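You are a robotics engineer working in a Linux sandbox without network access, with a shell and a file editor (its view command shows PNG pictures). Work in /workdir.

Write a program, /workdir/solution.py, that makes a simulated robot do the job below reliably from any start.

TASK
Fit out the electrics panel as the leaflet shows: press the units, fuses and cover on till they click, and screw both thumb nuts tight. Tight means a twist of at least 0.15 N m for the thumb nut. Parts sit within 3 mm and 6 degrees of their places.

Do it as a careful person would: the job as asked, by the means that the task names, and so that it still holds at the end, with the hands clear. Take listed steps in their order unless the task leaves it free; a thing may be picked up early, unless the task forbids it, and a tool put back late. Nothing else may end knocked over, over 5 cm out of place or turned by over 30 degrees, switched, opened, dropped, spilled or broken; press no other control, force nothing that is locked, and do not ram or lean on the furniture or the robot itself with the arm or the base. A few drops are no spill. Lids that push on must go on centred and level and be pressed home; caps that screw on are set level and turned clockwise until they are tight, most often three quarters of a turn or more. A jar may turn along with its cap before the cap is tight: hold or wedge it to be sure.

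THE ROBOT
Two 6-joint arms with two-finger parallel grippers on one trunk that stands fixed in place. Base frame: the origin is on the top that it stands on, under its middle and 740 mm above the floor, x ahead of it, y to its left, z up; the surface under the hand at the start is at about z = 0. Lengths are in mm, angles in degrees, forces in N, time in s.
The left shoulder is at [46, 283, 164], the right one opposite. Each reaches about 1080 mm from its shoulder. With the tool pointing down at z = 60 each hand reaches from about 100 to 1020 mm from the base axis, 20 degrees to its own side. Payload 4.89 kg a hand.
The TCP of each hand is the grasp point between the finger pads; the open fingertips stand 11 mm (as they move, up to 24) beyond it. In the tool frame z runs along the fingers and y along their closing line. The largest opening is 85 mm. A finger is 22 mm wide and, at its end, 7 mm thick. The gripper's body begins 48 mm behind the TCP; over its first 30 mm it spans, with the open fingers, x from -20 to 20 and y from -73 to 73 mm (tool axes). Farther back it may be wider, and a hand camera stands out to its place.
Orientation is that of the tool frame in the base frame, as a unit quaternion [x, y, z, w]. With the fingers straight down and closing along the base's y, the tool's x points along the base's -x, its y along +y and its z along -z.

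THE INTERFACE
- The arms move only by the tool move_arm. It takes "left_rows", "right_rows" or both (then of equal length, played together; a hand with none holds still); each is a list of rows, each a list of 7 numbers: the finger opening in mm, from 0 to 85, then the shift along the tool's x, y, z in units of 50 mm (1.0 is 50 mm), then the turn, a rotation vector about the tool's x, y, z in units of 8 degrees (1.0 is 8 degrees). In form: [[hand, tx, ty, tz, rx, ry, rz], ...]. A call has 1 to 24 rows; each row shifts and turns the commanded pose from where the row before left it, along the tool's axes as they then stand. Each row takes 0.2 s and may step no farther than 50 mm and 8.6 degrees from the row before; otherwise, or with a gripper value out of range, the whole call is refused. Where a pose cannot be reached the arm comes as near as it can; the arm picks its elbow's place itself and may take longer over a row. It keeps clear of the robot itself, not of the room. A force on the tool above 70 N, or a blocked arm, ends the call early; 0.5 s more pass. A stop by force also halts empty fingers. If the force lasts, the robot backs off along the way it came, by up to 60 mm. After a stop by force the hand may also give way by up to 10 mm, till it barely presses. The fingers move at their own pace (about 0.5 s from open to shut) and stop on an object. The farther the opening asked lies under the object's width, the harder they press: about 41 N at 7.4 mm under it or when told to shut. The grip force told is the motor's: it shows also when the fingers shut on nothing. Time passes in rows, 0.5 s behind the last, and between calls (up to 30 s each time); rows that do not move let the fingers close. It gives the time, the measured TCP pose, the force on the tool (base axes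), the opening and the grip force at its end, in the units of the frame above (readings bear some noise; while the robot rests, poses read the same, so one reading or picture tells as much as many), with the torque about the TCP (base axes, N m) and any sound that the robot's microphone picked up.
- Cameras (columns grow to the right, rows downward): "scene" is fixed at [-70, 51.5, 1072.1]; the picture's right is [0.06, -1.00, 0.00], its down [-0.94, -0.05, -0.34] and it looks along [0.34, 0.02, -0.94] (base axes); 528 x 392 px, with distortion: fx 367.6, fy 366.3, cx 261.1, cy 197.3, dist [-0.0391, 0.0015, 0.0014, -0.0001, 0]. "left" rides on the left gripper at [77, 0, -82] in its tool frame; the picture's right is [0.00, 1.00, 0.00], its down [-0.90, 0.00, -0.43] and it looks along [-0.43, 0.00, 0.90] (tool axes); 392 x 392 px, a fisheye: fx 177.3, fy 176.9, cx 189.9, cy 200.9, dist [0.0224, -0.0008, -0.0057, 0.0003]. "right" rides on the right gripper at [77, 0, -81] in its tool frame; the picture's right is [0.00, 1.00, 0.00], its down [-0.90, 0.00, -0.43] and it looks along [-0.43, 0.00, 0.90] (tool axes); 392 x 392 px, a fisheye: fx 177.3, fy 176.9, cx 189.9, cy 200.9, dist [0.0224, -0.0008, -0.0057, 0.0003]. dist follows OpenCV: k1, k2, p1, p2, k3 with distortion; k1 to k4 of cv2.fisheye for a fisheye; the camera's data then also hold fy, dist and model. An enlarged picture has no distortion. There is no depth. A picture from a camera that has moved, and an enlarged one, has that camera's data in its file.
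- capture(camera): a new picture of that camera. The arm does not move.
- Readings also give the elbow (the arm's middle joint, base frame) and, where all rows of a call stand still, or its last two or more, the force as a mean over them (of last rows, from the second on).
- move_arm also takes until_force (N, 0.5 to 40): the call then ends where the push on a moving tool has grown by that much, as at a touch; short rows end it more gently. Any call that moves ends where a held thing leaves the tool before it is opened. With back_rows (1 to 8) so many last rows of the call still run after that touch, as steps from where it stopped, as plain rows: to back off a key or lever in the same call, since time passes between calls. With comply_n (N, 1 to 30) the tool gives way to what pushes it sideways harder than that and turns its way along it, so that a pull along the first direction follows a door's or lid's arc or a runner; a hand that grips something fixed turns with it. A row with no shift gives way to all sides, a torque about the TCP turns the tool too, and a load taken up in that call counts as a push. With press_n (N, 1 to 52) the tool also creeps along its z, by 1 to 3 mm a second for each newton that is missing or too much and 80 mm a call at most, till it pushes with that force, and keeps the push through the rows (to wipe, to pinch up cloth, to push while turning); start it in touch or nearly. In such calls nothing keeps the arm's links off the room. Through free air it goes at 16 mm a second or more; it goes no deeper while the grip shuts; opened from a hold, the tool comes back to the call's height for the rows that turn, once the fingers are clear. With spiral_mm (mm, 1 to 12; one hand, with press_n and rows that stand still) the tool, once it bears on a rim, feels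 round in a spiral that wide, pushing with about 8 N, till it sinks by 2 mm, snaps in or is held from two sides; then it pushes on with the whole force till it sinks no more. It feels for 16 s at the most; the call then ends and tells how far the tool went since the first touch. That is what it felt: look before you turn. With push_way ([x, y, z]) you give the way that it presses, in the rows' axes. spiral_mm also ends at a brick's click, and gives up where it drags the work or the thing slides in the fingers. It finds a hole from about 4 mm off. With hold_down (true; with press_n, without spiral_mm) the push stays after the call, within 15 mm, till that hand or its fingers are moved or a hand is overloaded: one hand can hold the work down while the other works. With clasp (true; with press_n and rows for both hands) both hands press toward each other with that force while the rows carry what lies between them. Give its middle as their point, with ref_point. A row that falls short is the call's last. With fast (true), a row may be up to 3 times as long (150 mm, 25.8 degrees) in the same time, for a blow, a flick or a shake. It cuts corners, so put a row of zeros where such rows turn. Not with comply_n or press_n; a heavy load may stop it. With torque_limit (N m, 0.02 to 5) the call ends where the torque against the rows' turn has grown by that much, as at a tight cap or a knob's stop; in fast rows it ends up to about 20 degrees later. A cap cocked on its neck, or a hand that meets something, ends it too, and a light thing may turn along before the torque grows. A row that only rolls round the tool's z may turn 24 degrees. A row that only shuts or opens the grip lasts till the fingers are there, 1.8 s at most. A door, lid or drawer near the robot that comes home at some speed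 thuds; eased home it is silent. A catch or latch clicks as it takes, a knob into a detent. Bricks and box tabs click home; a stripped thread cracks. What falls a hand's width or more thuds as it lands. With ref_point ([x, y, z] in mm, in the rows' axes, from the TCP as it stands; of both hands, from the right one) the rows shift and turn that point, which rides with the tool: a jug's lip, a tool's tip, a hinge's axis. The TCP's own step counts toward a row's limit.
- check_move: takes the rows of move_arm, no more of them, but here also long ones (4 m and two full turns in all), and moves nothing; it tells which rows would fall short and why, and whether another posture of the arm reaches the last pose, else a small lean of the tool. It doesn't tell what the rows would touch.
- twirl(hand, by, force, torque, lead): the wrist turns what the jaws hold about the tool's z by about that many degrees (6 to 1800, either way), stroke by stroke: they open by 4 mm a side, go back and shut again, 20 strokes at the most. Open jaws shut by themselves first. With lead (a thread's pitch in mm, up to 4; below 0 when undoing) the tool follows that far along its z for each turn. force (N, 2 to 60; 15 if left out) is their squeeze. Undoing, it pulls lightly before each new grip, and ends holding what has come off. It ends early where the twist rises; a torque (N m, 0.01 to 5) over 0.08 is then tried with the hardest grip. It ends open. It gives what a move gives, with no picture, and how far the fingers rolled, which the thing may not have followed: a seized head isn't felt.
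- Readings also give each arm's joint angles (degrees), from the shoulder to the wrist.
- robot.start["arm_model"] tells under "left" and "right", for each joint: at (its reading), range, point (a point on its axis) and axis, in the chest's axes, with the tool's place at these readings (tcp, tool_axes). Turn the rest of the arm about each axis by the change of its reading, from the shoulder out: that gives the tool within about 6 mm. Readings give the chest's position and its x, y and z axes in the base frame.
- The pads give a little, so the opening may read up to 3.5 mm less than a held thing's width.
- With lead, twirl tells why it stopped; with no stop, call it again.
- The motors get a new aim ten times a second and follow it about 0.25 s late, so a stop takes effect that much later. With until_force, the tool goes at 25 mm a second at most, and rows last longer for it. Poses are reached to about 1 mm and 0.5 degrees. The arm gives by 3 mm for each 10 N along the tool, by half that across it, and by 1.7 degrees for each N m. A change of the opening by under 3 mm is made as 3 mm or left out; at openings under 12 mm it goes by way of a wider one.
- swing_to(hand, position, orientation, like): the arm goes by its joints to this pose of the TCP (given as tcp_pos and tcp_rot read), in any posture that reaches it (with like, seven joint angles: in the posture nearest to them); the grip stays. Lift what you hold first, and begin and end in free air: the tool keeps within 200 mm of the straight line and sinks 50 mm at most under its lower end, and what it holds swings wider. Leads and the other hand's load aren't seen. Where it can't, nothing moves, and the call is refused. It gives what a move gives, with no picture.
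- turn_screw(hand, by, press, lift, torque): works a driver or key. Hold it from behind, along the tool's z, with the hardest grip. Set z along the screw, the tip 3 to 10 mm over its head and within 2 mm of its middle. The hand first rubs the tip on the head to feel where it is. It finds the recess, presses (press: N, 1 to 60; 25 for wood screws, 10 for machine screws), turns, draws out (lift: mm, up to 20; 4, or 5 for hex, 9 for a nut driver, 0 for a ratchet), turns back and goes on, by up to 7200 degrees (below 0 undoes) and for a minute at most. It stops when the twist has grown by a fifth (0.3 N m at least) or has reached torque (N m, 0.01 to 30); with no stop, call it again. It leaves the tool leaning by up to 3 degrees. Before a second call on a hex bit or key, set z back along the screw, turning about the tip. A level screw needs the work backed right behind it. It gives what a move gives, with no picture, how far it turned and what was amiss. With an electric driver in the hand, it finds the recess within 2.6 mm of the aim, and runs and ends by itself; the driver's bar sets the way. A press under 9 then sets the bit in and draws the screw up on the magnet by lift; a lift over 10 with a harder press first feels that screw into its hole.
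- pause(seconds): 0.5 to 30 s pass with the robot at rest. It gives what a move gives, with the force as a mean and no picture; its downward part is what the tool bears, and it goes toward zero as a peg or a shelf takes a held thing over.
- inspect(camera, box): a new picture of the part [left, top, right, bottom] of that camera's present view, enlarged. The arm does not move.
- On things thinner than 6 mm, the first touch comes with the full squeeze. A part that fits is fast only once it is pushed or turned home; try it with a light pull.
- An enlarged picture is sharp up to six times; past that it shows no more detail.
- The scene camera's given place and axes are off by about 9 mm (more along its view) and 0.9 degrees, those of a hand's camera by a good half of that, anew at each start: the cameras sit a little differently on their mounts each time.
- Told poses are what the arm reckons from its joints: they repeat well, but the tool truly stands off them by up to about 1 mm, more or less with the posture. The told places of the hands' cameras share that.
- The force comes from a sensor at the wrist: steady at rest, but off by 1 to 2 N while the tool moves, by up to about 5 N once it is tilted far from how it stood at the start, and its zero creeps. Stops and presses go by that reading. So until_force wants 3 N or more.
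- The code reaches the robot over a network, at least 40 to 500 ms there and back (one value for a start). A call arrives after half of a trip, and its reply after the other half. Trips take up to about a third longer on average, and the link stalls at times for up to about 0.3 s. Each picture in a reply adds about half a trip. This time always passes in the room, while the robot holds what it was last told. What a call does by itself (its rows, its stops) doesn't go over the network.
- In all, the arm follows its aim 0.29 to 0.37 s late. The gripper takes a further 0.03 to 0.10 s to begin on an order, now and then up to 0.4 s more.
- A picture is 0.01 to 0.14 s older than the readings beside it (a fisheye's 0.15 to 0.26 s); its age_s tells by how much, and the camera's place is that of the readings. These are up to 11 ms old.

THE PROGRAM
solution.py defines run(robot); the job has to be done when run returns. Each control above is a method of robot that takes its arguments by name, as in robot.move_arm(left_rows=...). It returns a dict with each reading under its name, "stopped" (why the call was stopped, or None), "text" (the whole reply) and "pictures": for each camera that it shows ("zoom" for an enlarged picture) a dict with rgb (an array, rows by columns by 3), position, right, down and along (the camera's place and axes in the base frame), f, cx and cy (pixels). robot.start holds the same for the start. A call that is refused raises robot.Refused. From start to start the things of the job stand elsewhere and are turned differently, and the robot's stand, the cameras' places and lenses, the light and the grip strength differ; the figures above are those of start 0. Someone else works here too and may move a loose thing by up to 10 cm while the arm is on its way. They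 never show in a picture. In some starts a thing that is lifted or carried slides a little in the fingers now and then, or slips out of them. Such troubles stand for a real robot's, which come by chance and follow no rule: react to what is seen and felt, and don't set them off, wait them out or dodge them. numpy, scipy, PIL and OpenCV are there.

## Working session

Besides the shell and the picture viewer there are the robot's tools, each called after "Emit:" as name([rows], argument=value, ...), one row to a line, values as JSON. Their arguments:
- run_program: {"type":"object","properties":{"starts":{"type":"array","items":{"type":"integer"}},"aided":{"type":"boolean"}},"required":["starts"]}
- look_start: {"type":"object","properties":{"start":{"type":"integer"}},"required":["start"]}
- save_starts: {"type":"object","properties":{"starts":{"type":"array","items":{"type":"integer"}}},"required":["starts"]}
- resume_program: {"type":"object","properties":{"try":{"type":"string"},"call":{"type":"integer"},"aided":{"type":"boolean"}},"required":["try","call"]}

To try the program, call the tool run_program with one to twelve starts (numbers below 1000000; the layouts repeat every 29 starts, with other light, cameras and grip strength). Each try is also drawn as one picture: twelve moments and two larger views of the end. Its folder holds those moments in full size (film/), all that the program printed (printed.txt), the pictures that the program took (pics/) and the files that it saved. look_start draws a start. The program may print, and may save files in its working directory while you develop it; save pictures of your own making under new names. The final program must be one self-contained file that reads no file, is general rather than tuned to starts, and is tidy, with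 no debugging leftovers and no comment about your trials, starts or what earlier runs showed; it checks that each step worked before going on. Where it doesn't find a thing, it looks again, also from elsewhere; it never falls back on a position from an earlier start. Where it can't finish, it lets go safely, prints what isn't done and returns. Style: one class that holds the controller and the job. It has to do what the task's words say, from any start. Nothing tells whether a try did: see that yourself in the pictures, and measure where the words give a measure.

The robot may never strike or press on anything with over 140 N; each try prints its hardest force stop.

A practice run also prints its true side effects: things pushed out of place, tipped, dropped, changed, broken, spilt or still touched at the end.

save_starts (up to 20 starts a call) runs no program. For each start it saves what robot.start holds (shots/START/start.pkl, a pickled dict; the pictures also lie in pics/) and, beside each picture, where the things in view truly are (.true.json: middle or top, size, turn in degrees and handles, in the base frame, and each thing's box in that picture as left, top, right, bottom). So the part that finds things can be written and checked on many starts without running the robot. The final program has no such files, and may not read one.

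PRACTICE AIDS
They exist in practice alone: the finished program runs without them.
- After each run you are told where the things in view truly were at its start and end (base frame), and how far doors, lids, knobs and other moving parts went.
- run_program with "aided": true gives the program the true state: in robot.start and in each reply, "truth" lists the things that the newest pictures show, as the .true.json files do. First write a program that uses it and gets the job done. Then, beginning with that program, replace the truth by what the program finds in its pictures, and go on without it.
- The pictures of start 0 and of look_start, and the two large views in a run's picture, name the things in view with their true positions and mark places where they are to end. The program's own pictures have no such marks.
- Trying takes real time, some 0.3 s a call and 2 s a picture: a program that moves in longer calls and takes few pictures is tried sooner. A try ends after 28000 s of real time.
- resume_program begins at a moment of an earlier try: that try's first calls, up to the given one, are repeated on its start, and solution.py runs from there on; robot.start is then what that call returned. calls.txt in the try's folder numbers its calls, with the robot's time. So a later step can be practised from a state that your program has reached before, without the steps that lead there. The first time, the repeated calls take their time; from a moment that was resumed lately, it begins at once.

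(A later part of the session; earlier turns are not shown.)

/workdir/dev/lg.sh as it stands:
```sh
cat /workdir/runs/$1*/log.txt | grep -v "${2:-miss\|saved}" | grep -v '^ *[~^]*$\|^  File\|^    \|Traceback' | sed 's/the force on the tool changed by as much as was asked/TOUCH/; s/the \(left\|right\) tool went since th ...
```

Emit:
run_program(starts=[2,6,7,9,11,15,17], aided=true)

```text
start 2: the program ran to its end; ended at 1806 s after 879 calls; force stops 0; side effects: none; picture: runs/052_start2/film.png
truly, at the start (base frame, mm): bike battery middle [439.0, 243.0, 58.0], turned -19.0 degrees; battery clamp bar middle [348.0, 217.0, 26.0], turned -90.0 degrees; thumb nut middle [147.0, 325.0, 7.0], turned 61.0 degrees; thumb nut middle [203.0, -110.0, 19.0], turned 67.0 degrees; red blade fuse middle [149.0, 69.0, 3.0], turned -141.0 degrees; blue blade fuse middle [289.0, 187.0, 15.0], turned 15.0 degrees; yellow blade fuse middle [179.0, 300.0, 8.0], turned -171.0 degrees; green blade fuse middle [297.0, 154.0, 15.0], turned -76.0 degrees; fuse cover middle [155.0, -246.0, 20.0], turned -177.0 degrees; ignition unit middle [467.0, -237.0, 38.0], turned 71.0 degrees; finned regulator middle [340.0, -326.0, 25.0], turned 172.0 degrees; starter relay middle [311.0, -245.0, 26.0], turned 36.0 degrees; flasher can middle [342.0, -395.0, 27.0], turned 87.0 degrees; electrics leaflet middle [625.0, -55.0, 133.0], turned -90.0 degrees; electrics panel middle [363.0, -45.0, 76.0], turned -90.0 degrees; electrics board middle [343.0, -45.0, 11.0], turned -90.0 degrees
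truly, at the end (base frame, mm): bike battery middle [414.0, 9.0, 77.0], turned -90.0 degrees; battery clamp bar middle [413.0, 10.0, 121.0], turned 90.0 degrees; thumb nut middle [413.0, -61.0, 132.0], turned 147.0 degrees; thumb nut middle [413.0, 81.0, 132.0], turned 40.0 degrees; red blade fuse middle [315.0, 63.0, 49.0], turned 90.0 degrees; blue blade fuse middle [315.0, 39.0, 49.0], turned -90.0 degrees; yellow blade fuse middle [316.0, 15.0, 49.0], turned -90.0 degrees; green blade fuse middle [315.0, -9.0, 49.0], turned -90.0 degrees; fuse cover middle [315.0, 27.0, 51.0], turned -90.0 degrees; ignition unit middle [421.0, -130.0, 61.0], turned 90.0 degrees; finned regulator middle [367.0, -130.0, 57.0], turned 90.0 degrees; starter relay middle [311.0, -85.0, 54.0], turned -90.0 degrees; flasher can middle [311.0, -150.0, 57.0], turned -90.0 degrees; blue work shirt middle [341.0, 490.0, 48.0], its own corners (two of the hem, then the upper outer ends) [[338.0, 584.0, 8.0], [360.0, 478.0, 6.0], [216.0, 577.0, 16.0], [405.0, 555.0, 5.0]], the middle of its top edge [301.0, 380.0, 8.0], 12% lying open; orange washing basket middle [318.0, 483.0, 43.0], turned -94.0 degrees
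yellow fuse: it was not made out from close by
The panel is fitted out.

start 6: the program ran to its end; ended at 1957 s after 831 calls; force stops 0; side effects: none; picture: runs/052_start6/film.png
truly, at the start (base frame, mm): bike battery middle [486.0, 226.0, 58.0], turned 159.0 degrees; battery clamp bar middle [348.0, 217.0, 26.0], turned -90.0 degrees; thumb nut middle [167.0, 213.0, 7.0], turned 24.0 degrees; thumb nut middle [152.0, 6.0, 7.0], turned -135.0 degrees; red blade fuse middle [159.0, -67.0, 3.0], turned -15.0 degrees; blue blade fuse middle [217.0, 42.0, 15.0], turned -36.0 degrees; yellow blade fuse middle [240.0, 90.0, 15.0], turned 130.0 degrees; green blade fuse middle [141.0, 335.0, 3.0], turned 89.0 degrees; fuse cover middle [233.0, -310.0, 25.0], turned -90.0 degrees; ignition unit middle [481.0, -265.0, 24.0], turned 97.0 degrees; finned regulator middle [409.0, -368.0, 34.0], turned 170.0 degrees; starter relay middle [376.0, -237.0, 26.0], turned 49.0 degrees; flasher can middle [611.0, -334.0, 15.0], turned 18.0 degrees; electrics leaflet middle [618.0, -45.0, 133.0], turned -90.0 degrees; electrics panel middle [363.0, -45.0, 76.0], turned -90.0 degrees; electrics board middle [343.0, -45.0, 11.0], turned -90.0 degrees
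truly, at the end (base frame, mm): bike battery middle [412.0, 9.0, 77.0], turned -90.0 degrees; battery clamp bar middle [413.0, 10.0, 121.0], turned -90.0 degrees; thumb nut middle [413.0, 81.0, 132.0], turned -91.0 degrees; thumb nut middle [413.0, -61.0, 132.0], turned -118.0 degrees; red blade fuse middle [315.0, 63.0, 49.0], turned 90.0 degrees; blue blade fuse middle [316.0, 39.0, 49.0], turned 90.0 degrees; yellow blade fuse middle [315.0, 15.0, 49.0], turned -90.0 degrees; green blade fuse middle [315.0, -9.0, 49.0], turned -90.0 degrees; fuse cover middle [315.0, 27.0, 51.0], turned -90.0 degrees; ignition unit middle [421.0, -130.0, 61.0], turned 91.0 degrees; finned regulator middle [367.0, -130.0, 57.0], turned -90.0 degrees; starter relay middle [311.0, -85.0, 54.0], turned 90.0 degrees; flasher can middle [311.0, -150.0, 57.0], turned -90.0 degrees; blue work shirt middle [338.0, 498.0, 48.0], its own corners (two of the hem, then the upper outer ends) [[326.0, 592.0, 8.0], [358.0, 489.0, 6.0], [205.0, 573.0, 16.0], [396.0, 570.0, 5.0]], the middle of its top edge [310.0, 386.0, 8.0], 12% lying open; orange washing basket middle [316.0, 489.0, 43.0], turned -88.0 degrees
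The panel is fitted out.

start 7: the program ran to its end; ended at 2191 s after 1052 calls; force stops 0; side effects: none; picture: runs/052_start7/film.png
truly, at the start (base frame, mm): bike battery middle [446.0, 296.0, 58.0], turned 37.0 degrees; battery clamp bar middle [348.0, 267.0, 26.0], turned -90.0 degrees; thumb nut middle [179.0, 367.0, 11.0], turned -98.0 degrees; thumb nut middle [158.0, 272.0, 7.0], turned -111.0 degrees; red blade fuse middle [138.0, 211.0, 3.0], turned 140.0 degrees; blue blade fuse middle [250.0, 187.0, 15.0], turned -156.0 degrees; yellow blade fuse middle [242.0, 51.0, 15.0], turned -42.0 degrees; green blade fuse middle [175.0, -5.0, 3.0], turned -36.0 degrees; fuse cover middle [176.0, -148.0, 23.0], turned 19.0 degrees; ignition unit middle [393.0, -245.0, 24.0], turned 104.0 degrees; finned regulator middle [432.0, -377.0, 21.0], turned 132.0 degrees; starter relay middle [469.0, -220.0, 26.0], turned -66.0 degrees; flasher can middle [334.0, -347.0, 29.0], turned -90.0 degrees; electrics leaflet middle [625.0, -30.0, 133.0], turned -88.0 degrees; electrics panel middle [363.0, 5.0, 76.0], turned -90.0 degrees
truly, at the end (base frame, mm): bike battery middle [413.0, 61.0, 77.0], turned -90.0 degrees; battery clamp bar middle [413.0, 61.0, 121.0], turned -90.0 degrees; thumb nut middle [413.0, -11.0, 132.0], turned -156.0 degrees; thumb nut middle [413.0, 131.0, 132.0], turned -142.0 degrees; red blade fuse middle [315.0, 113.0, 49.0], turned -90.0 degrees; blue blade fuse middle [315.0, 89.0, 49.0], turned -90.0 degrees; yellow blade fuse middle [315.0, 65.0, 49.0], turned 90.0 degrees; green blade fuse middle [315.0, 41.0, 49.0], turned -90.0 degrees; fuse cover middle [315.0, 77.0, 51.0], turned 89.0 degrees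; ignition unit middle [421.0, -80.0, 61.0], turned 91.0 degrees; finned regulator middle [367.0, -80.0, 57.0], turned -90.0 degrees; starter relay middle [311.0, -35.0, 54.0], turned -90.0 degrees; flasher can middle [311.0, -100.0, 57.0], turned -90.0 degrees; blue work shirt middle [330.0, 541.0, 48.0], its own corners (two of the hem, then the upper outer ends) [[315.0, 635.0, 8.0], [350.0, 532.0, 6.0], [194.0, 612.0, 16.0], [385.0, 615.0, 5.0]], the middle of its top edge [304.0, 428.0, 8.0], 12% lying open; orange washing basket middle [308.0, 532.0, 43.0], turned -86.0 degrees
relay: the left hand was stopped: stopped in row 7 (left hand): the held thing left the tool; the commanded pose is now the measured one
thumb nut: it was not made out from close by
thumb nut: it was not made out from close by
tighten: the nut did not get tight
The panel is fitted out.

start 9: the program ran to its end; ended at 1771 s after 828 calls; force stops 0; side effects: none; picture: runs/052_start9/film.png
truly, at the start (base frame, mm): bike battery middle [429.0, 243.0, 58.0], turned -176.0 degrees; battery clamp bar middle [298.0, 217.0, 26.0], turned -90.0 degrees; thumb nut middle [185.0, 31.0, 19.0], turned 13.0 degrees; thumb nut middle [180.0, 320.0, 19.0], turned 81.0 degrees; red blade fuse middle [126.0, 200.0, 3.0], turned 7.0 degrees; blue blade fuse middle [209.0, 232.0, 15.0], turned 14.0 degrees; green blade fuse middle [149.0, 35.0, 15.0], turned -10.0 degrees; fuse cover middle [230.0, -227.0, 25.0], turned -8.0 degrees; ignition unit middle [437.0, -245.0, 24.0], turned 2.0 degrees; finned regulator middle [461.0, -342.0, 21.0], turned -135.0 degrees; starter relay middle [338.0, -292.0, 26.0], turned -29.0 degrees; flasher can middle [331.0, -385.0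, 27.0], turned -67.0 degrees; electrics leaflet middle [576.0, -14.0, 133.0], turned -92.0 degrees; electrics panel middle [313.0, -45.0, 76.0], turned -90.0 degrees; blue work shirt middle [375.0, 494.0, 48.0], its own corners (two of the hem, then the upper outer ends) [[364.0, 588.0, 8.0], [395.0, 484.0, 6.0], [242.0, 570.0, 16.0], [433.0, 566.0, 5.0]], the middle of its top edge [345.0, 382.0, 8.0], 12% lying open; orange washing basket middle [353.0, 486.0, 43.0], turned -88.0 degrees
truly, at the end (base frame, mm): bike battery middle [363.0, 9.0, 77.0], turned -90.0 degrees; battery clamp bar middle [363.0, 10.0, 121.0], turned -90.0 degrees; thumb nut middle [363.0, 81.0, 132.0], turned -39.0 degrees; thumb nut middle [363.0, -61.0, 132.0], turned -63.0 degrees; blue blade fuse middle [265.0, 39.0, 49.0], turned -90.0 degrees; green blade fuse middle [265.0, -9.0, 49.0], turned 90.0 degrees; fuse cover middle [265.0, 27.0, 51.0], turned -90.0 degrees; ignition unit middle [371.0, -130.0, 61.0], turned 90.0 degrees; finned regulator middle [317.0, -130.0, 57.0], turned -90.0 degrees; starter relay middle [261.0, -85.0, 54.0], turned 179.0 degrees; flasher can middle [261.0, -150.0, 57.0], turned -90.0 degrees; blue work shirt middle [375.0, 494.0, 48.0], its own corners (two of the hem, then the upper outer ends) [[364.0, 588.0, 8.0], [395.0, 484.0, 6.0], [242.0, 570.0, 16.0], [433.0, 566.0, 5.0]], the middle of its top edge [345.0, 382.0, 8.0], 12% lying open; orange washing basket middle [353.0, 486.0, 43.0], turned -88.0 degrees
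flasher: there is no clear way for the right hand
The panel is fitted out.

start 11: the program ran to its end; ended at 1804 s after 880 calls; force stops 0; side effects: none; picture: runs/052_start11/film.png
truly, at the start (base frame, mm): bike battery middle [496.0, 267.0, 58.0], turned -125.0 degrees; battery clamp bar middle [348.0, 217.0, 26.0], turned -90.0 degrees; thumb nut middle [169.0, 287.0, 7.0], turned 127.0 degrees; thumb nut middle [208.0, 337.0, 7.0], turned -117.0 degrees; red blade fuse middle [219.0, -20.0, 15.0], turned 128.0 degrees; blue blade fuse middle [250.0, 317.0, 15.0], turned 88.0 degrees; yellow blade fuse middle [247.0, 42.0, 15.0], turned -165.0 degrees; green blade fuse middle [226.0, 97.0, 15.0], turned 157.0 degrees; fuse cover middle [233.0, -310.0, 25.0], turned -90.0 degrees; ignition unit middle [466.0, -219.0, 24.0], turned 68.0 degrees; finned regulator middle [385.0, -346.0, 25.0], turned -49.0 degrees; starter relay middle [334.0, -222.0, 26.0], turned 132.0 degrees; flasher can middle [483.0, -477.0, 15.0], turned 127.0 degrees; electrics leaflet middle [618.0, -45.0, 133.0], turned -90.0 degrees; electrics panel middle [363.0, -45.0, 76.0], turned -90.0 degrees; electrics board middle [343.0, -45.0, 11.0], turned -90.0 degrees
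truly, at the end (base frame, mm): bike battery middle [414.0, 10.0, 77.0], turned -90.0 degrees; battery clamp bar middle [414.0, 10.0, 121.0], turned -90.0 degrees; thumb nut middle [413.0, -61.0, 132.0], turned 37.0 degrees; thumb nut middle [413.0, 81.0, 132.0], turned -180.0 degrees; red blade fuse middle [315.0, 63.0, 49.0], turned 90.0 degrees; blue blade fuse middle [316.0, 39.0, 49.0], turned -90.0 degrees; yellow blade fuse middle [315.0, 15.0, 49.0], turned -91.0 degrees; green blade fuse middle [316.0, -9.0, 49.0], turned -90.0 degrees; fuse cover middle [315.0, 27.0, 51.0], turned 90.0 degrees; ignition unit middle [421.0, -130.0, 61.0], turned -91.0 degrees; finned regulator middle [367.0, -130.0, 57.0], turned 90.0 degrees; starter relay middle [311.0, -85.0, 54.0], turned 90.0 degrees; flasher can middle [311.0, -150.0, 57.0], turned 90.0 degrees; blue work shirt middle [341.0, 498.0, 48.0], its own corners (two of the hem, then the upper outer ends) [[333.0, 592.0, 8.0], [361.0, 487.0, 6.0], [211.0, 577.0, 16.0], [401.0, 568.0, 5.0]], the middle of its top edge [309.0, 386.0, 8.0], 12% lying open; orange washing basket middle [319.0, 490.0, 43.0], turned -90.0 degrees
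The panel is fitted out.

start 15: the program ran to its end; ended at 1872 s after 883 calls; force stops 0; side effects: none; picture: runs/052_start15/film.png
truly, at the start (base frame, mm): bike battery middle [452.0, 281.0, 58.0], turned 129.0 degrees; battery clamp bar middle [348.0, 217.0, 26.0], turned -90.0 degrees; thumb nut middle [157.0, 262.0, 7.0], turned -100.0 degrees; thumb nut middle [211.0, -89.0, 19.0], turned 108.0 degrees; red blade fuse middle [155.0, 210.0, 3.0], turned 72.0 degrees; blue blade fuse middle [211.0, 67.0, 15.0], turned -59.0 degrees; yellow blade fuse middle [183.0, 142.0, 9.0], turned -172.0 degrees; green blade fuse middle [134.0, -68.0, 3.0], turned -116.0 degrees; fuse cover middle [233.0, -310.0, 25.0], turned -90.0 degrees; ignition unit middle [394.0, -245.0, 24.0], turned -73.0 degrees; finned regulator middle [425.0, -408.0, 25.0], turned 84.0 degrees; starter relay middle [479.0, -313.0, 26.0], turned -122.0 degrees; flasher can middle [406.0, -344.0, 27.0], turned 6.0 degrees; electrics leaflet middle [632.0, -41.0, 133.0], turned -91.0 degrees; electrics panel middle [363.0, -45.0, 76.0], turned -90.0 degrees; electrics board middle [343.0, -45.0, 11.0], turned -90.0 degrees
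truly, at the end (base frame, mm): bike battery middle [413.0, 10.0, 77.0], turned -90.0 degrees; battery clamp bar middle [413.0, 10.0, 121.0], turned -90.0 degrees; thumb nut middle [413.0, 81.0, 132.0], turned 117.0 degrees; thumb nut middle [413.0, -61.0, 132.0], turned 48.0 degrees; red blade fuse middle [316.0, 63.0, 49.0], turned 90.0 degrees; blue blade fuse middle [315.0, 39.0, 49.0], turned 90.0 degrees; yellow blade fuse middle [315.0, 15.0, 49.0], turned -90.0 degrees; green blade fuse middle [316.0, -9.0, 49.0], turned 90.0 degrees; fuse cover middle [315.0, 27.0, 51.0], turned -90.0 degrees; ignition unit middle [421.0, -130.0, 61.0], turned 89.0 degrees; finned regulator middle [367.0, -130.0, 57.0], turned 90.0 degrees; starter relay middle [311.0, -85.0, 54.0], turned -90.0 degrees; flasher can middle [311.0, -150.0, 57.0], turned -90.0 degrees; blue work shirt middle [342.0, 498.0, 48.0], its own corners (two of the hem, then the upper outer ends) [[337.0, 592.0, 8.0], [361.0, 487.0, 6.0], [214.0, 581.0, 16.0], [404.0, 565.0, 5.0]], the middle of its top edge [306.0, 387.0, 8.0], 12% lying open; orange washing basket middle [319.0, 490.0, 43.0], turned -92.0 degrees
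yellow fuse: it was not made out from close by
The panel is fitted out.

start 17: the program ran to its end; ended at 2002 s after 836 calls; force stops 0; side effects: none; picture: runs/052_start17/film.png
truly, at the start (base frame, mm): bike battery middle [414.0, 229.0, 58.0], turned 83.0 degrees; battery clamp bar middle [348.0, 217.0, 26.0], turned -90.0 degrees; thumb nut middle [263.0, 146.0, 19.0], turned -146.0 degrees; thumb nut middle [230.0, -19.0, 19.0], turned -92.0 degrees; red blade fuse middle [257.0, 228.0, 15.0], turned 26.0 degrees; blue blade fuse middle [167.0, 242.0, 3.0], turned 89.0 degrees; yellow blade fuse middle [210.0, -136.0, 15.0], turned -127.0 degrees; green blade fuse middle [192.0, 167.0, 15.0], turned -180.0 degrees; fuse cover middle [222.0, -247.0, 25.0], turned 8.0 degrees; ignition unit middle [399.0, -234.0, 24.0], turned 67.0 degrees; finned regulator middle [394.0, -380.0, 25.0], turned -113.0 degrees; starter relay middle [471.0, -296.0, 26.0], turned -128.0 degrees; flasher can middle [386.0, -502.0, 15.0], turned -139.0 degrees; electrics leaflet middle [625.0, -4.0, 133.0], turned -91.0 degrees; electrics panel middle [363.0, -45.0, 76.0], turned -90.0 degrees; electrics board middle [343.0, -45.0, 11.0], turned -90.0 degrees
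truly, at the end (base frame, mm): bike battery middle [413.0, 9.0, 77.0], turned -90.0 degrees; battery clamp bar middle [413.0, 10.0, 121.0], turned -90.0 degrees; thumb nut middle [413.0, -61.0, 132.0], turned -174.0 degrees; thumb nut middle [413.0, 81.0, 132.0], turned 170.0 degrees; red blade fuse middle [315.0, 63.0, 49.0], turned 90.0 degrees; blue blade fuse middle [315.0, 39.0, 49.0], turned -90.0 degrees; yellow blade fuse middle [315.0, 15.0, 49.0], turned -90.0 degrees; green blade fuse middle [315.0, -9.0, 49.0], turned 90.0 degrees; fuse cover middle [315.0, 27.0, 51.0], turned -90.0 degrees; ignition unit middle [421.0, -130.0, 61.0], turned -90.0 degrees; finned regulator middle [367.0, -130.0, 57.0], turned -90.0 degrees; starter relay middle [311.0, -85.0, 54.0], turned 0.0 degrees; flasher can middle [311.0, -150.0, 57.0], turned -90.0 degrees; blue work shirt middle [344.0, 477.0, 48.0], its own corners (two of the hem, then the upper outer ends) [[329.0, 570.0, 8.0], [364.0, 468.0, 6.0], [208.0, 547.0, 16.0], [398.0, 551.0, 5.0]], the middle of its top edge [318.0, 362.0, 9.0], 12% lying open; orange washing basket middle [322.0, 467.0, 43.0], turned -86.0 degrees
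The panel is fitted out.
```

```bash
cd /workdir/dev; cat src/d_things.py; sh lg.sh 052_start7 | grep -B14 -A14 "did not get tight" | cut -c1-230
```

```text
# ----------------------------------------------------------------------------
# The things of the job. The panel's frame lies on the table under its middle,
# x toward the leaflet. A part's frame has z up and x across as it is fitted.
# ----------------------------------------------------------------------------

BOARD_TOP, PANEL_TOP, SOCKET_TOP, BLOCK_TOP, TRAY_TOP, STUD_TOP = 12.0, 32.0, 44.0, 46.0, 54.0, 140.0
SOCKETS = {"ignition unit": ((58, -85), (14.2, 30.2)), "regulator": ((4, -85), (16.2, 20.2)),
           "flasher": ((-52, -105), (11.2, 16.2)), "relay": ((-52, -40), (20.2, 20.2))}
SLOTS = {"red": (-48, 108), "blue": (-48, 84), "yellow": (-48, 60), "green": (-48, 36)}
BLOCK, TRAY = (-48, 72), (50, 55)
HOLDERS = {"ignition unit": (75, -225), "regulator": (75, -320), "flasher": (-20, -320), "relay": (-20, -225)}
BAR_REST, HOLDER_TOP = (-15, 262), 22.0
STUDS = [(50, 126), (50, -16)]
PLUG_LENGTH, BLADE_LENGTH = 9.0, 7.0
RUN_DOWN = 1560.0  # takes a nut from the thread's start to just over the bar; one that bears alone would tip the bar up
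TIGHT = 0.25  # N m

PANEL = shape(
    [box("light", np.add(hole, 10.2), (PANEL_TOP, SOCKET_TOP), at) for at, hole in SOCKETS.values()]
    + [box("light", (28, 98.2), (37.5, BLOCK_TOP), BLOCK), box("light", (38, 108), (PANEL_TOP, 37.5), BLOCK),
       box("dark", (54.2, 121.2), (PANEL_TOP, TRAY_TOP), TRAY)]
    + [drum("light", 6.2, (PANEL_TOP + 12, STUD_TOP), at, sides=16) for at in STUDS],
    [mark(hole, SOCKET_TOP, at, colour="dark") for at, hole in SOCKETS.values()]
    + [mark((47.8, 114.8), TRAY_TOP, TRAY, colour="dark")]
    + [mark((14.8, 2.2), BLOCK_TOP, at, colour="dark") for at in SLOTS.values()]
    + [mark((11.5, 17.5), PANEL_TOP, (-76, at[1]), colour=colour) for colour, at in SLOTS.items()]
    + [mark((9.6, 9.6), 33.7, (x, y), 12, colour="light") for x in (80, -80) for y in (130, -130)], patch=4)
BOARD = ([box("red", (190, 290), (BOARD_TOP, PANEL_TOP - 1)), box("dark", (182, 282), (BOARD_TOP, PANEL_TOP)), box("wood", (310, 740), (0, BOARD_TOP), (-20, 0)),
          box("wood", (32, 160), (BOARD_TOP, 20), (-140, 262))]
         + [box(colour, (13, 19), (BOARD_TOP, PANEL_TOP + 0.1), (-76, at[1])) for colour, at in SLOTS.items()]
         + [box("wood", (40, 8), (BOARD_TOP, HOLDER_TOP), np.add(BAR_REST, (0, y))) for y in (40, -40)]
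         + [box("wood", np.add(SOCKETS[name][1], 14), (BOARD_TOP, HOLDER_TOP), at) for name, at in HOLDERS.items()])
TRAY_WALLS = [box("dark", size, (PANEL_TOP, TRAY_TOP), np.add(TRAY, np.multiply(at, side))) for side in (1, -1)
              for size, at in (((3.2, 121.2), (25.5, 0)), ((54.2, 3.2), (0, 59)))]
STRUCTURE = [s for s in PANEL.solids if s.colour == "light"] + TRAY_WALLS + BOARD
PLATE = shape([box("dark", (178, 278), (PANEL_TOP - 1, PANEL_TOP))], patch=14)
LEAFLET = [solid("light", [(0, 384, 420), (263, 2, 420)], (191, 0))]
LEAFLET_FOOT = shape(placed([box("light", (14, 420), (-3, 0), (7, 0))], pose(Z * 2, turn(Y * -54))), patch=12)
BASKET = shape([solid("orange", [(0, 280, 210), (85, 300, 230)], chamfer=11), box("blue", (190, 150), (0, 120))], patch=16)


def plug(name):
    size = np.subtract(SOCKETS[name][1], 0.2)
    return solid("dark", [(0, *(size - 2)), (2, *size), (PLUG_LENGTH + 0.5, *size)])


def fuse(colour):
    return ([box(colour, (19, 4.7), (BLADE_LENGTH, 17.5)), box(colour, (18.8, 6), (17, 19.3))]
            + [box("light", (5.4, 0.6), (0, BLADE_LENGTH + 0.5), (x, 0)) for x in (4.6, -4.6)])


SHAPES = {
    "ignition unit": shape([box("blue", (24.2, 62.1), (9, 51), rounding=3.2), plug("ignition unit"), box("dark", (17, 55), (48, 50))],
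                           [mark((17, 55), 51, colour="dark")], 2.5, 5, True),
    "regulator": shape([box("light", (26, 46), (9, 33)), plug("regulator")]
                       + [box("light", (26, 2.2), (32.5, 43), (0, 6.25 * (i - 3.5))) for i in range(8)], (), 2.5, 5.3, True),
    "flasher": shape([solid("orange", [(14, 30, 30), (40, 30, 30), (43, 25.8, 25.8)], sides=20),
                      drum("dark", 29.9, (9, 14)), plug("flasher")], (), 2.3, 5, True),
    "relay": shape([box("dark", (28, 28), (9, 37), rounding=2), plug("relay")], (), 2, 3.5, True),
    **{colour + " fuse": shape(fuse(colour), [mark((1.6, 1.6), 19.3, (x, 0), colour="light") for x in (5.5, -5.5)], 1.2, 2.2, True) for colour in SLOTS},
    "cover": shape([box("dark", (35, 105), (0, 25.7))], [mark((28.6, 98.6), 0, facing=-1, colour="dark")], 3.5, 6, True),
    "battery": shape([box("light", (46, 113), (0, 72.9)), box("blue", (46, 113), (72, 85), rounding=1),
                      box("red", (10, 13), (84, 91), (-16.5, 47)), box("dark", (10, 13), (84, 91), (-16.5, -47))],
                     (), 4, 9, True),
    "clamp bar": shape([box("light", (18.2, 164), (0, 8))],
                       [mark((6.5, 6.5), z, (0, y), 12, way, "dark") for y in (71, -71) for z, way in ((8, 1), (0, -1))], 4, 5, True),
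    "thumb nut": shape([drum("dark", 23, (4, 14), sides=16), drum("dark", 13.5, (0, 4.5), sides=16)],
                       [mark((6.6, 6.6), z, sides=12, facing=way, colour="dark") for z, way in ((14, 1), (0, -1))], 1.7, 3.5, True),
}
NUT_BOSS = shape(SHAPES["thumb nut"].solids[1:], step=1.2)


def new_parts():
    """The parts in the leaflet's order. Each has the spot of the panel that its underside goes to, the heights at
    which it enters and sits, in how many turned positions it fits, and the pairs of faces that it can be held by."""
    def part(name, spot, mouth, height, turns, *holds):
        model = SHAPES[name]
        middles = np.linspace(-1, 1, int(model.size.max() / np.sort(model.size)[1] + 0.8) + 2)[1:-1]
        long = np.eye(3)[model.size.argmax()] * model.size.max() / 2
        balls = middles[:, None] * long * 1.3
        radius = np.linalg.norm(model.hull[:, None] - balls, axis=2).min(1).max()
        homes = {**{key: (*at, HOLDER_TOP - PLUG_LENGTH) for key, at in HOLDERS.items()}, "clamp bar": (*BAR_REST, HOLDER_TOP)}
        home = pose(homes[name] + Z * model.size[2] / 2) if name in homes else None
        return Record(name=name, shape=model, home=home, radius=np.linalg.norm(model.hull, axis=1).max(), holds=holds,
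                      balls=np.c_[balls, np.full(len(balls), radius)], pose=None, hand=None, in_hand=None, entered=False, fitted=False, tight=False,
                      examined=False, last_at=None, misses=[], picks=0, passes=0, snags=0, clicks=name not in ("battery", "clamp bar", "thumb nut"),
                      seat=pose((*spot, height + model.size[2] / 2)), depth=mouth - height,
                      turns=[pose(rotation=turn(Z * a)) for a in range(0, 360, 360 // turns)])

    def hold(bearing, width, breadth, low, high):
        return Record(axis=turn(Z * bearing) @ X, width=width, breadth=breadth, low=low, high=high, deepest=np.inf)

    plugged, spots = (SOCKET_TOP, SOCKET_TOP - PLUG_LENGTH), {name: spot for name, (spot, _) in SOCKETS.items()}
    return [part("ignition unit", spots["ignition unit"], *plugged, 2, hold(0, 24, 56, 12, 49), hold(90, 62, 18, 12, 49)),
            part("regulator", spots["regulator"], *plugged, 2, hold(0, 26, 46, 9, 43), hold(90, 46, 26, 9, 43)),
            part("flasher", spots["flasher"], *plugged, 2, hold(0, 30, 0, 9, 40)),
            part("relay", spots["relay"], *plugged, 4, hold(0, 28, 24, 11, 35), hold(90, 28, 24, 11, 35)),
            *[part(colour + " fuse", spot, BLOCK_TOP, BLOCK_TOP - BLADE_LENGTH, 2, hold(90, 6, 19, 7, 19.3), hold(0, 19, 4.7, 7, 19.3))
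              for colour, spot in SLOTS.items()],
            part("cover", BLOCK, BLOCK_TOP, 37.5, 2, hold(0, 35, 105, 0, 25.5)),
            part("battery", TRAY, TRAY_TOP, PANEL_TOP, 1, hold(0, 46, 113, 0, 85)),
            part("clamp bar", TRAY, STUD_TOP, PANEL_TOP + 85, 2, hold(0, 18, 164, 0, 8)),
            *[part("thumb nut", spot, STUD_TOP, PANEL_TOP + 93, 12, hold(0, 23, 0, 4, 14)) for spot in STUDS]]


def misses_at(part, point):
    """How often the part was looked for in vain at the point."""
    return sum(np.linalg.norm(point - miss) < min(part.radius + 5, 35) for miss in part.misses)


def distinct(part, poses):
    """Leaves out the poses that are much like an earlier one."""
    kept, turns = [], np.array(part.turns)
    for T in poses:
        if all(np.linalg.norm(turn_of(inverse(other) @ T @ turns), axis=1).min() > 14 for other in kept):
            kept.append(T)
    return kept


PANEL_SPOTS = [(0, -80, 40), (-10, 72, 40)]
STATIONS = [("left", (450, 100)), ("left", (450, 330)), ("left", (320, 260)), ("right", (450, -170)),
            ("right", (450, -400)), ("right", (320, -330)), ("right", (200, -100)), ("right", (210, 170))]
[1004 1838s] panel b0.60 [1.1 0.3 0.5] [0.1 0.1 0. ] v124
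[1011 1845s] felt off [-0.3 -0.3 14.6 0.2 0.2 0.2] F [-0.7 -1. -0.2] M [0.1, -0.03, 0.0] op 22.8 ['TOUCH']
[1012 1848s] pressed off [-1.4 -0.8 6.4 -0.1 0.3 0.2] F [-2.2 -2. 6.2] M [0.12, -0.04, 0.01] op 22.8 ['went: [-0.9, -0.6, -7.7]', 'SANK']
[1013 1912s] twirl off [-0.5 -1.5 -1.8 2. 2.5 170.3] F [0.2 -0.6 -1. ] M [0.11, -0.02, 0.01] op 34.8 ['fingers rolled: 1090.0', 'strokes: 7']
[1014 1950s] twirl off [0.4 0.2 -2.2 0.7 1.3 69.6] F [0. -0.6 -0.7] M [0.09, -0.01, 0.0] op 34.8 ['fingers rolled: 470.0', 'strokes: 4']
[1018 1953s] sits thumb nut right b0.62 [0.6 -1.5 -0.3] [-0. -0. 0.3] err [0.3 0.2 -0.2] tilt 0.1/0 v125
[1023 1964s] at nut off [-0.5 -1. -0.1 -0.3 0.3 0.4] F [-0.2 -0.5 -0.6] M [0.08, -0.04, 0.01] op 36.8 []
[1024 2024s] twirl off [0.2 0.1 -3.9 -0.6 0.3 -120.4] F [0. -0.8 -1.2] M [0.1, 0.01, 0.0] op 34.8 ['fingers rolled: 720.0', 'strokes: 7']
[1025 2035s] twirl off [0. -0.1 -0.4 -0.2 -0.2 -2.4] F [0.3 -0.7 -1.1] M [0.14, 0.0, -0.01] op 34.8 ['fingers rolled: 0.0', 'strokes: 2', 'stopped: the twist at the wrist rose to the torque 
[1025 2035s] tightened off [0.2 0.1 -3.4 -0.6 0. -122.7] F [0.3 -0.7 -1.1] M [0.14, 0.0, -0.01] op 34.8 ['fingers rolled: 0.0', 'strokes: 2', 'stopped: the twist at the wrist rose to the tor
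[1029 2039s] sits thumb nut right b0.66 [1. -0.9 0.5] [-0. -0. 0.1] err [-0.1 0.8 0.9] tilt 0.1/0 v126
[1032 2047s] at nut off [-0.6 -0.2 0. 0.2 0.1 0.2] F [0.3 -0.5 -0.6] M [0.1, 0.02, 0.01] op 37.6 []
[1033 2106s] twirl off [-0.2 -0.9 -3. -0.6 -2.2 -128. ] F [0.2 -0.8 -0.9] M [0.17, 0.01, 0.0] op 34.8 ['fingers rolled: 476.0', 'strokes: 9', 'stopped: it turns too hard, or the strokes slip
[1033 2106s] tightened off [-0.2 -0.9 -2.5 -0.6 -2.2 -128. ] F [0.2 -0.8 -0.9] M [0.17, 0.01, 0.0] op 34.8 ['fingers rolled: 476.0', 'strokes: 9', 'stopped: it turns too hard, or the strokes
[1035 2109s] TROUBLE RuntimeError('the nut did not get tight') | tighten 
[1038 2116s] at nut off [-0.4 -0.9 -0.5 0.1 0.2 -0.1] F [-0.1 -0.7 -0.4] M [0.12, -0.04, 0.0] op 38.0 []
[1039 2131s] twirl off [-0.3 -0.9 -1.1 0.1 0.1 13.3] F [0. -0.8 -0.8] M [0.16, 0.0, -0.01] op 34.8 ['fingers rolled: 40.0', 'strokes: 2', 'stopped: the twist at the wrist rose to the torque 
[1039 2131s] tightened off [-0.3 -0.9 -0.6 0.1 0.1 13.3] F [0. -0.8 -0.8] M [0.16, 0.0, -0.01] op 34.8 ['fingers rolled: 40.0', 'strokes: 2', 'stopped: the twist at the wrist rose to the tor
[1043 2135s] sits thumb nut right b0.70 [0. 0.7 -0.1] [0. -0. -0.2] err [1.1 0.8 1.6] tilt 0.1/0 v127
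[1046 2140s] at nut off [0.2 -0.1 0.5 0.2 0.2 0.1] F [-0.2 -0.5 -0.7] M [0.11, -0.04, 0.0] op 38.0 []
[1047 2183s] twirl off [0.2 0.2 -1. -0.1 -0.2 -49.3] F [-0.1 -0.6 -1.1] M [0.13, -0.04, 0.01] op 34.8 ['fingers rolled: 182.0', 'strokes: 6', 'stopped: the twist at the wrist rose to the tor
[1047 2183s] tightened off [0.2 0.2 -0.5 -0.1 -0.2 -49.3] F [-0.1 -0.6 -1.1] M [0.13, -0.04, 0.01] op 34.8 ['fingers rolled: 182.0', 'strokes: 6', 'stopped: the twist at the wrist rose to th
[1051 2186s] sits thumb nut right b0.66 [0.8 -0.2 0.3] [0. -0. 0.1] err [0.6 0.2 1.1] tilt 0.1/0 v128
```

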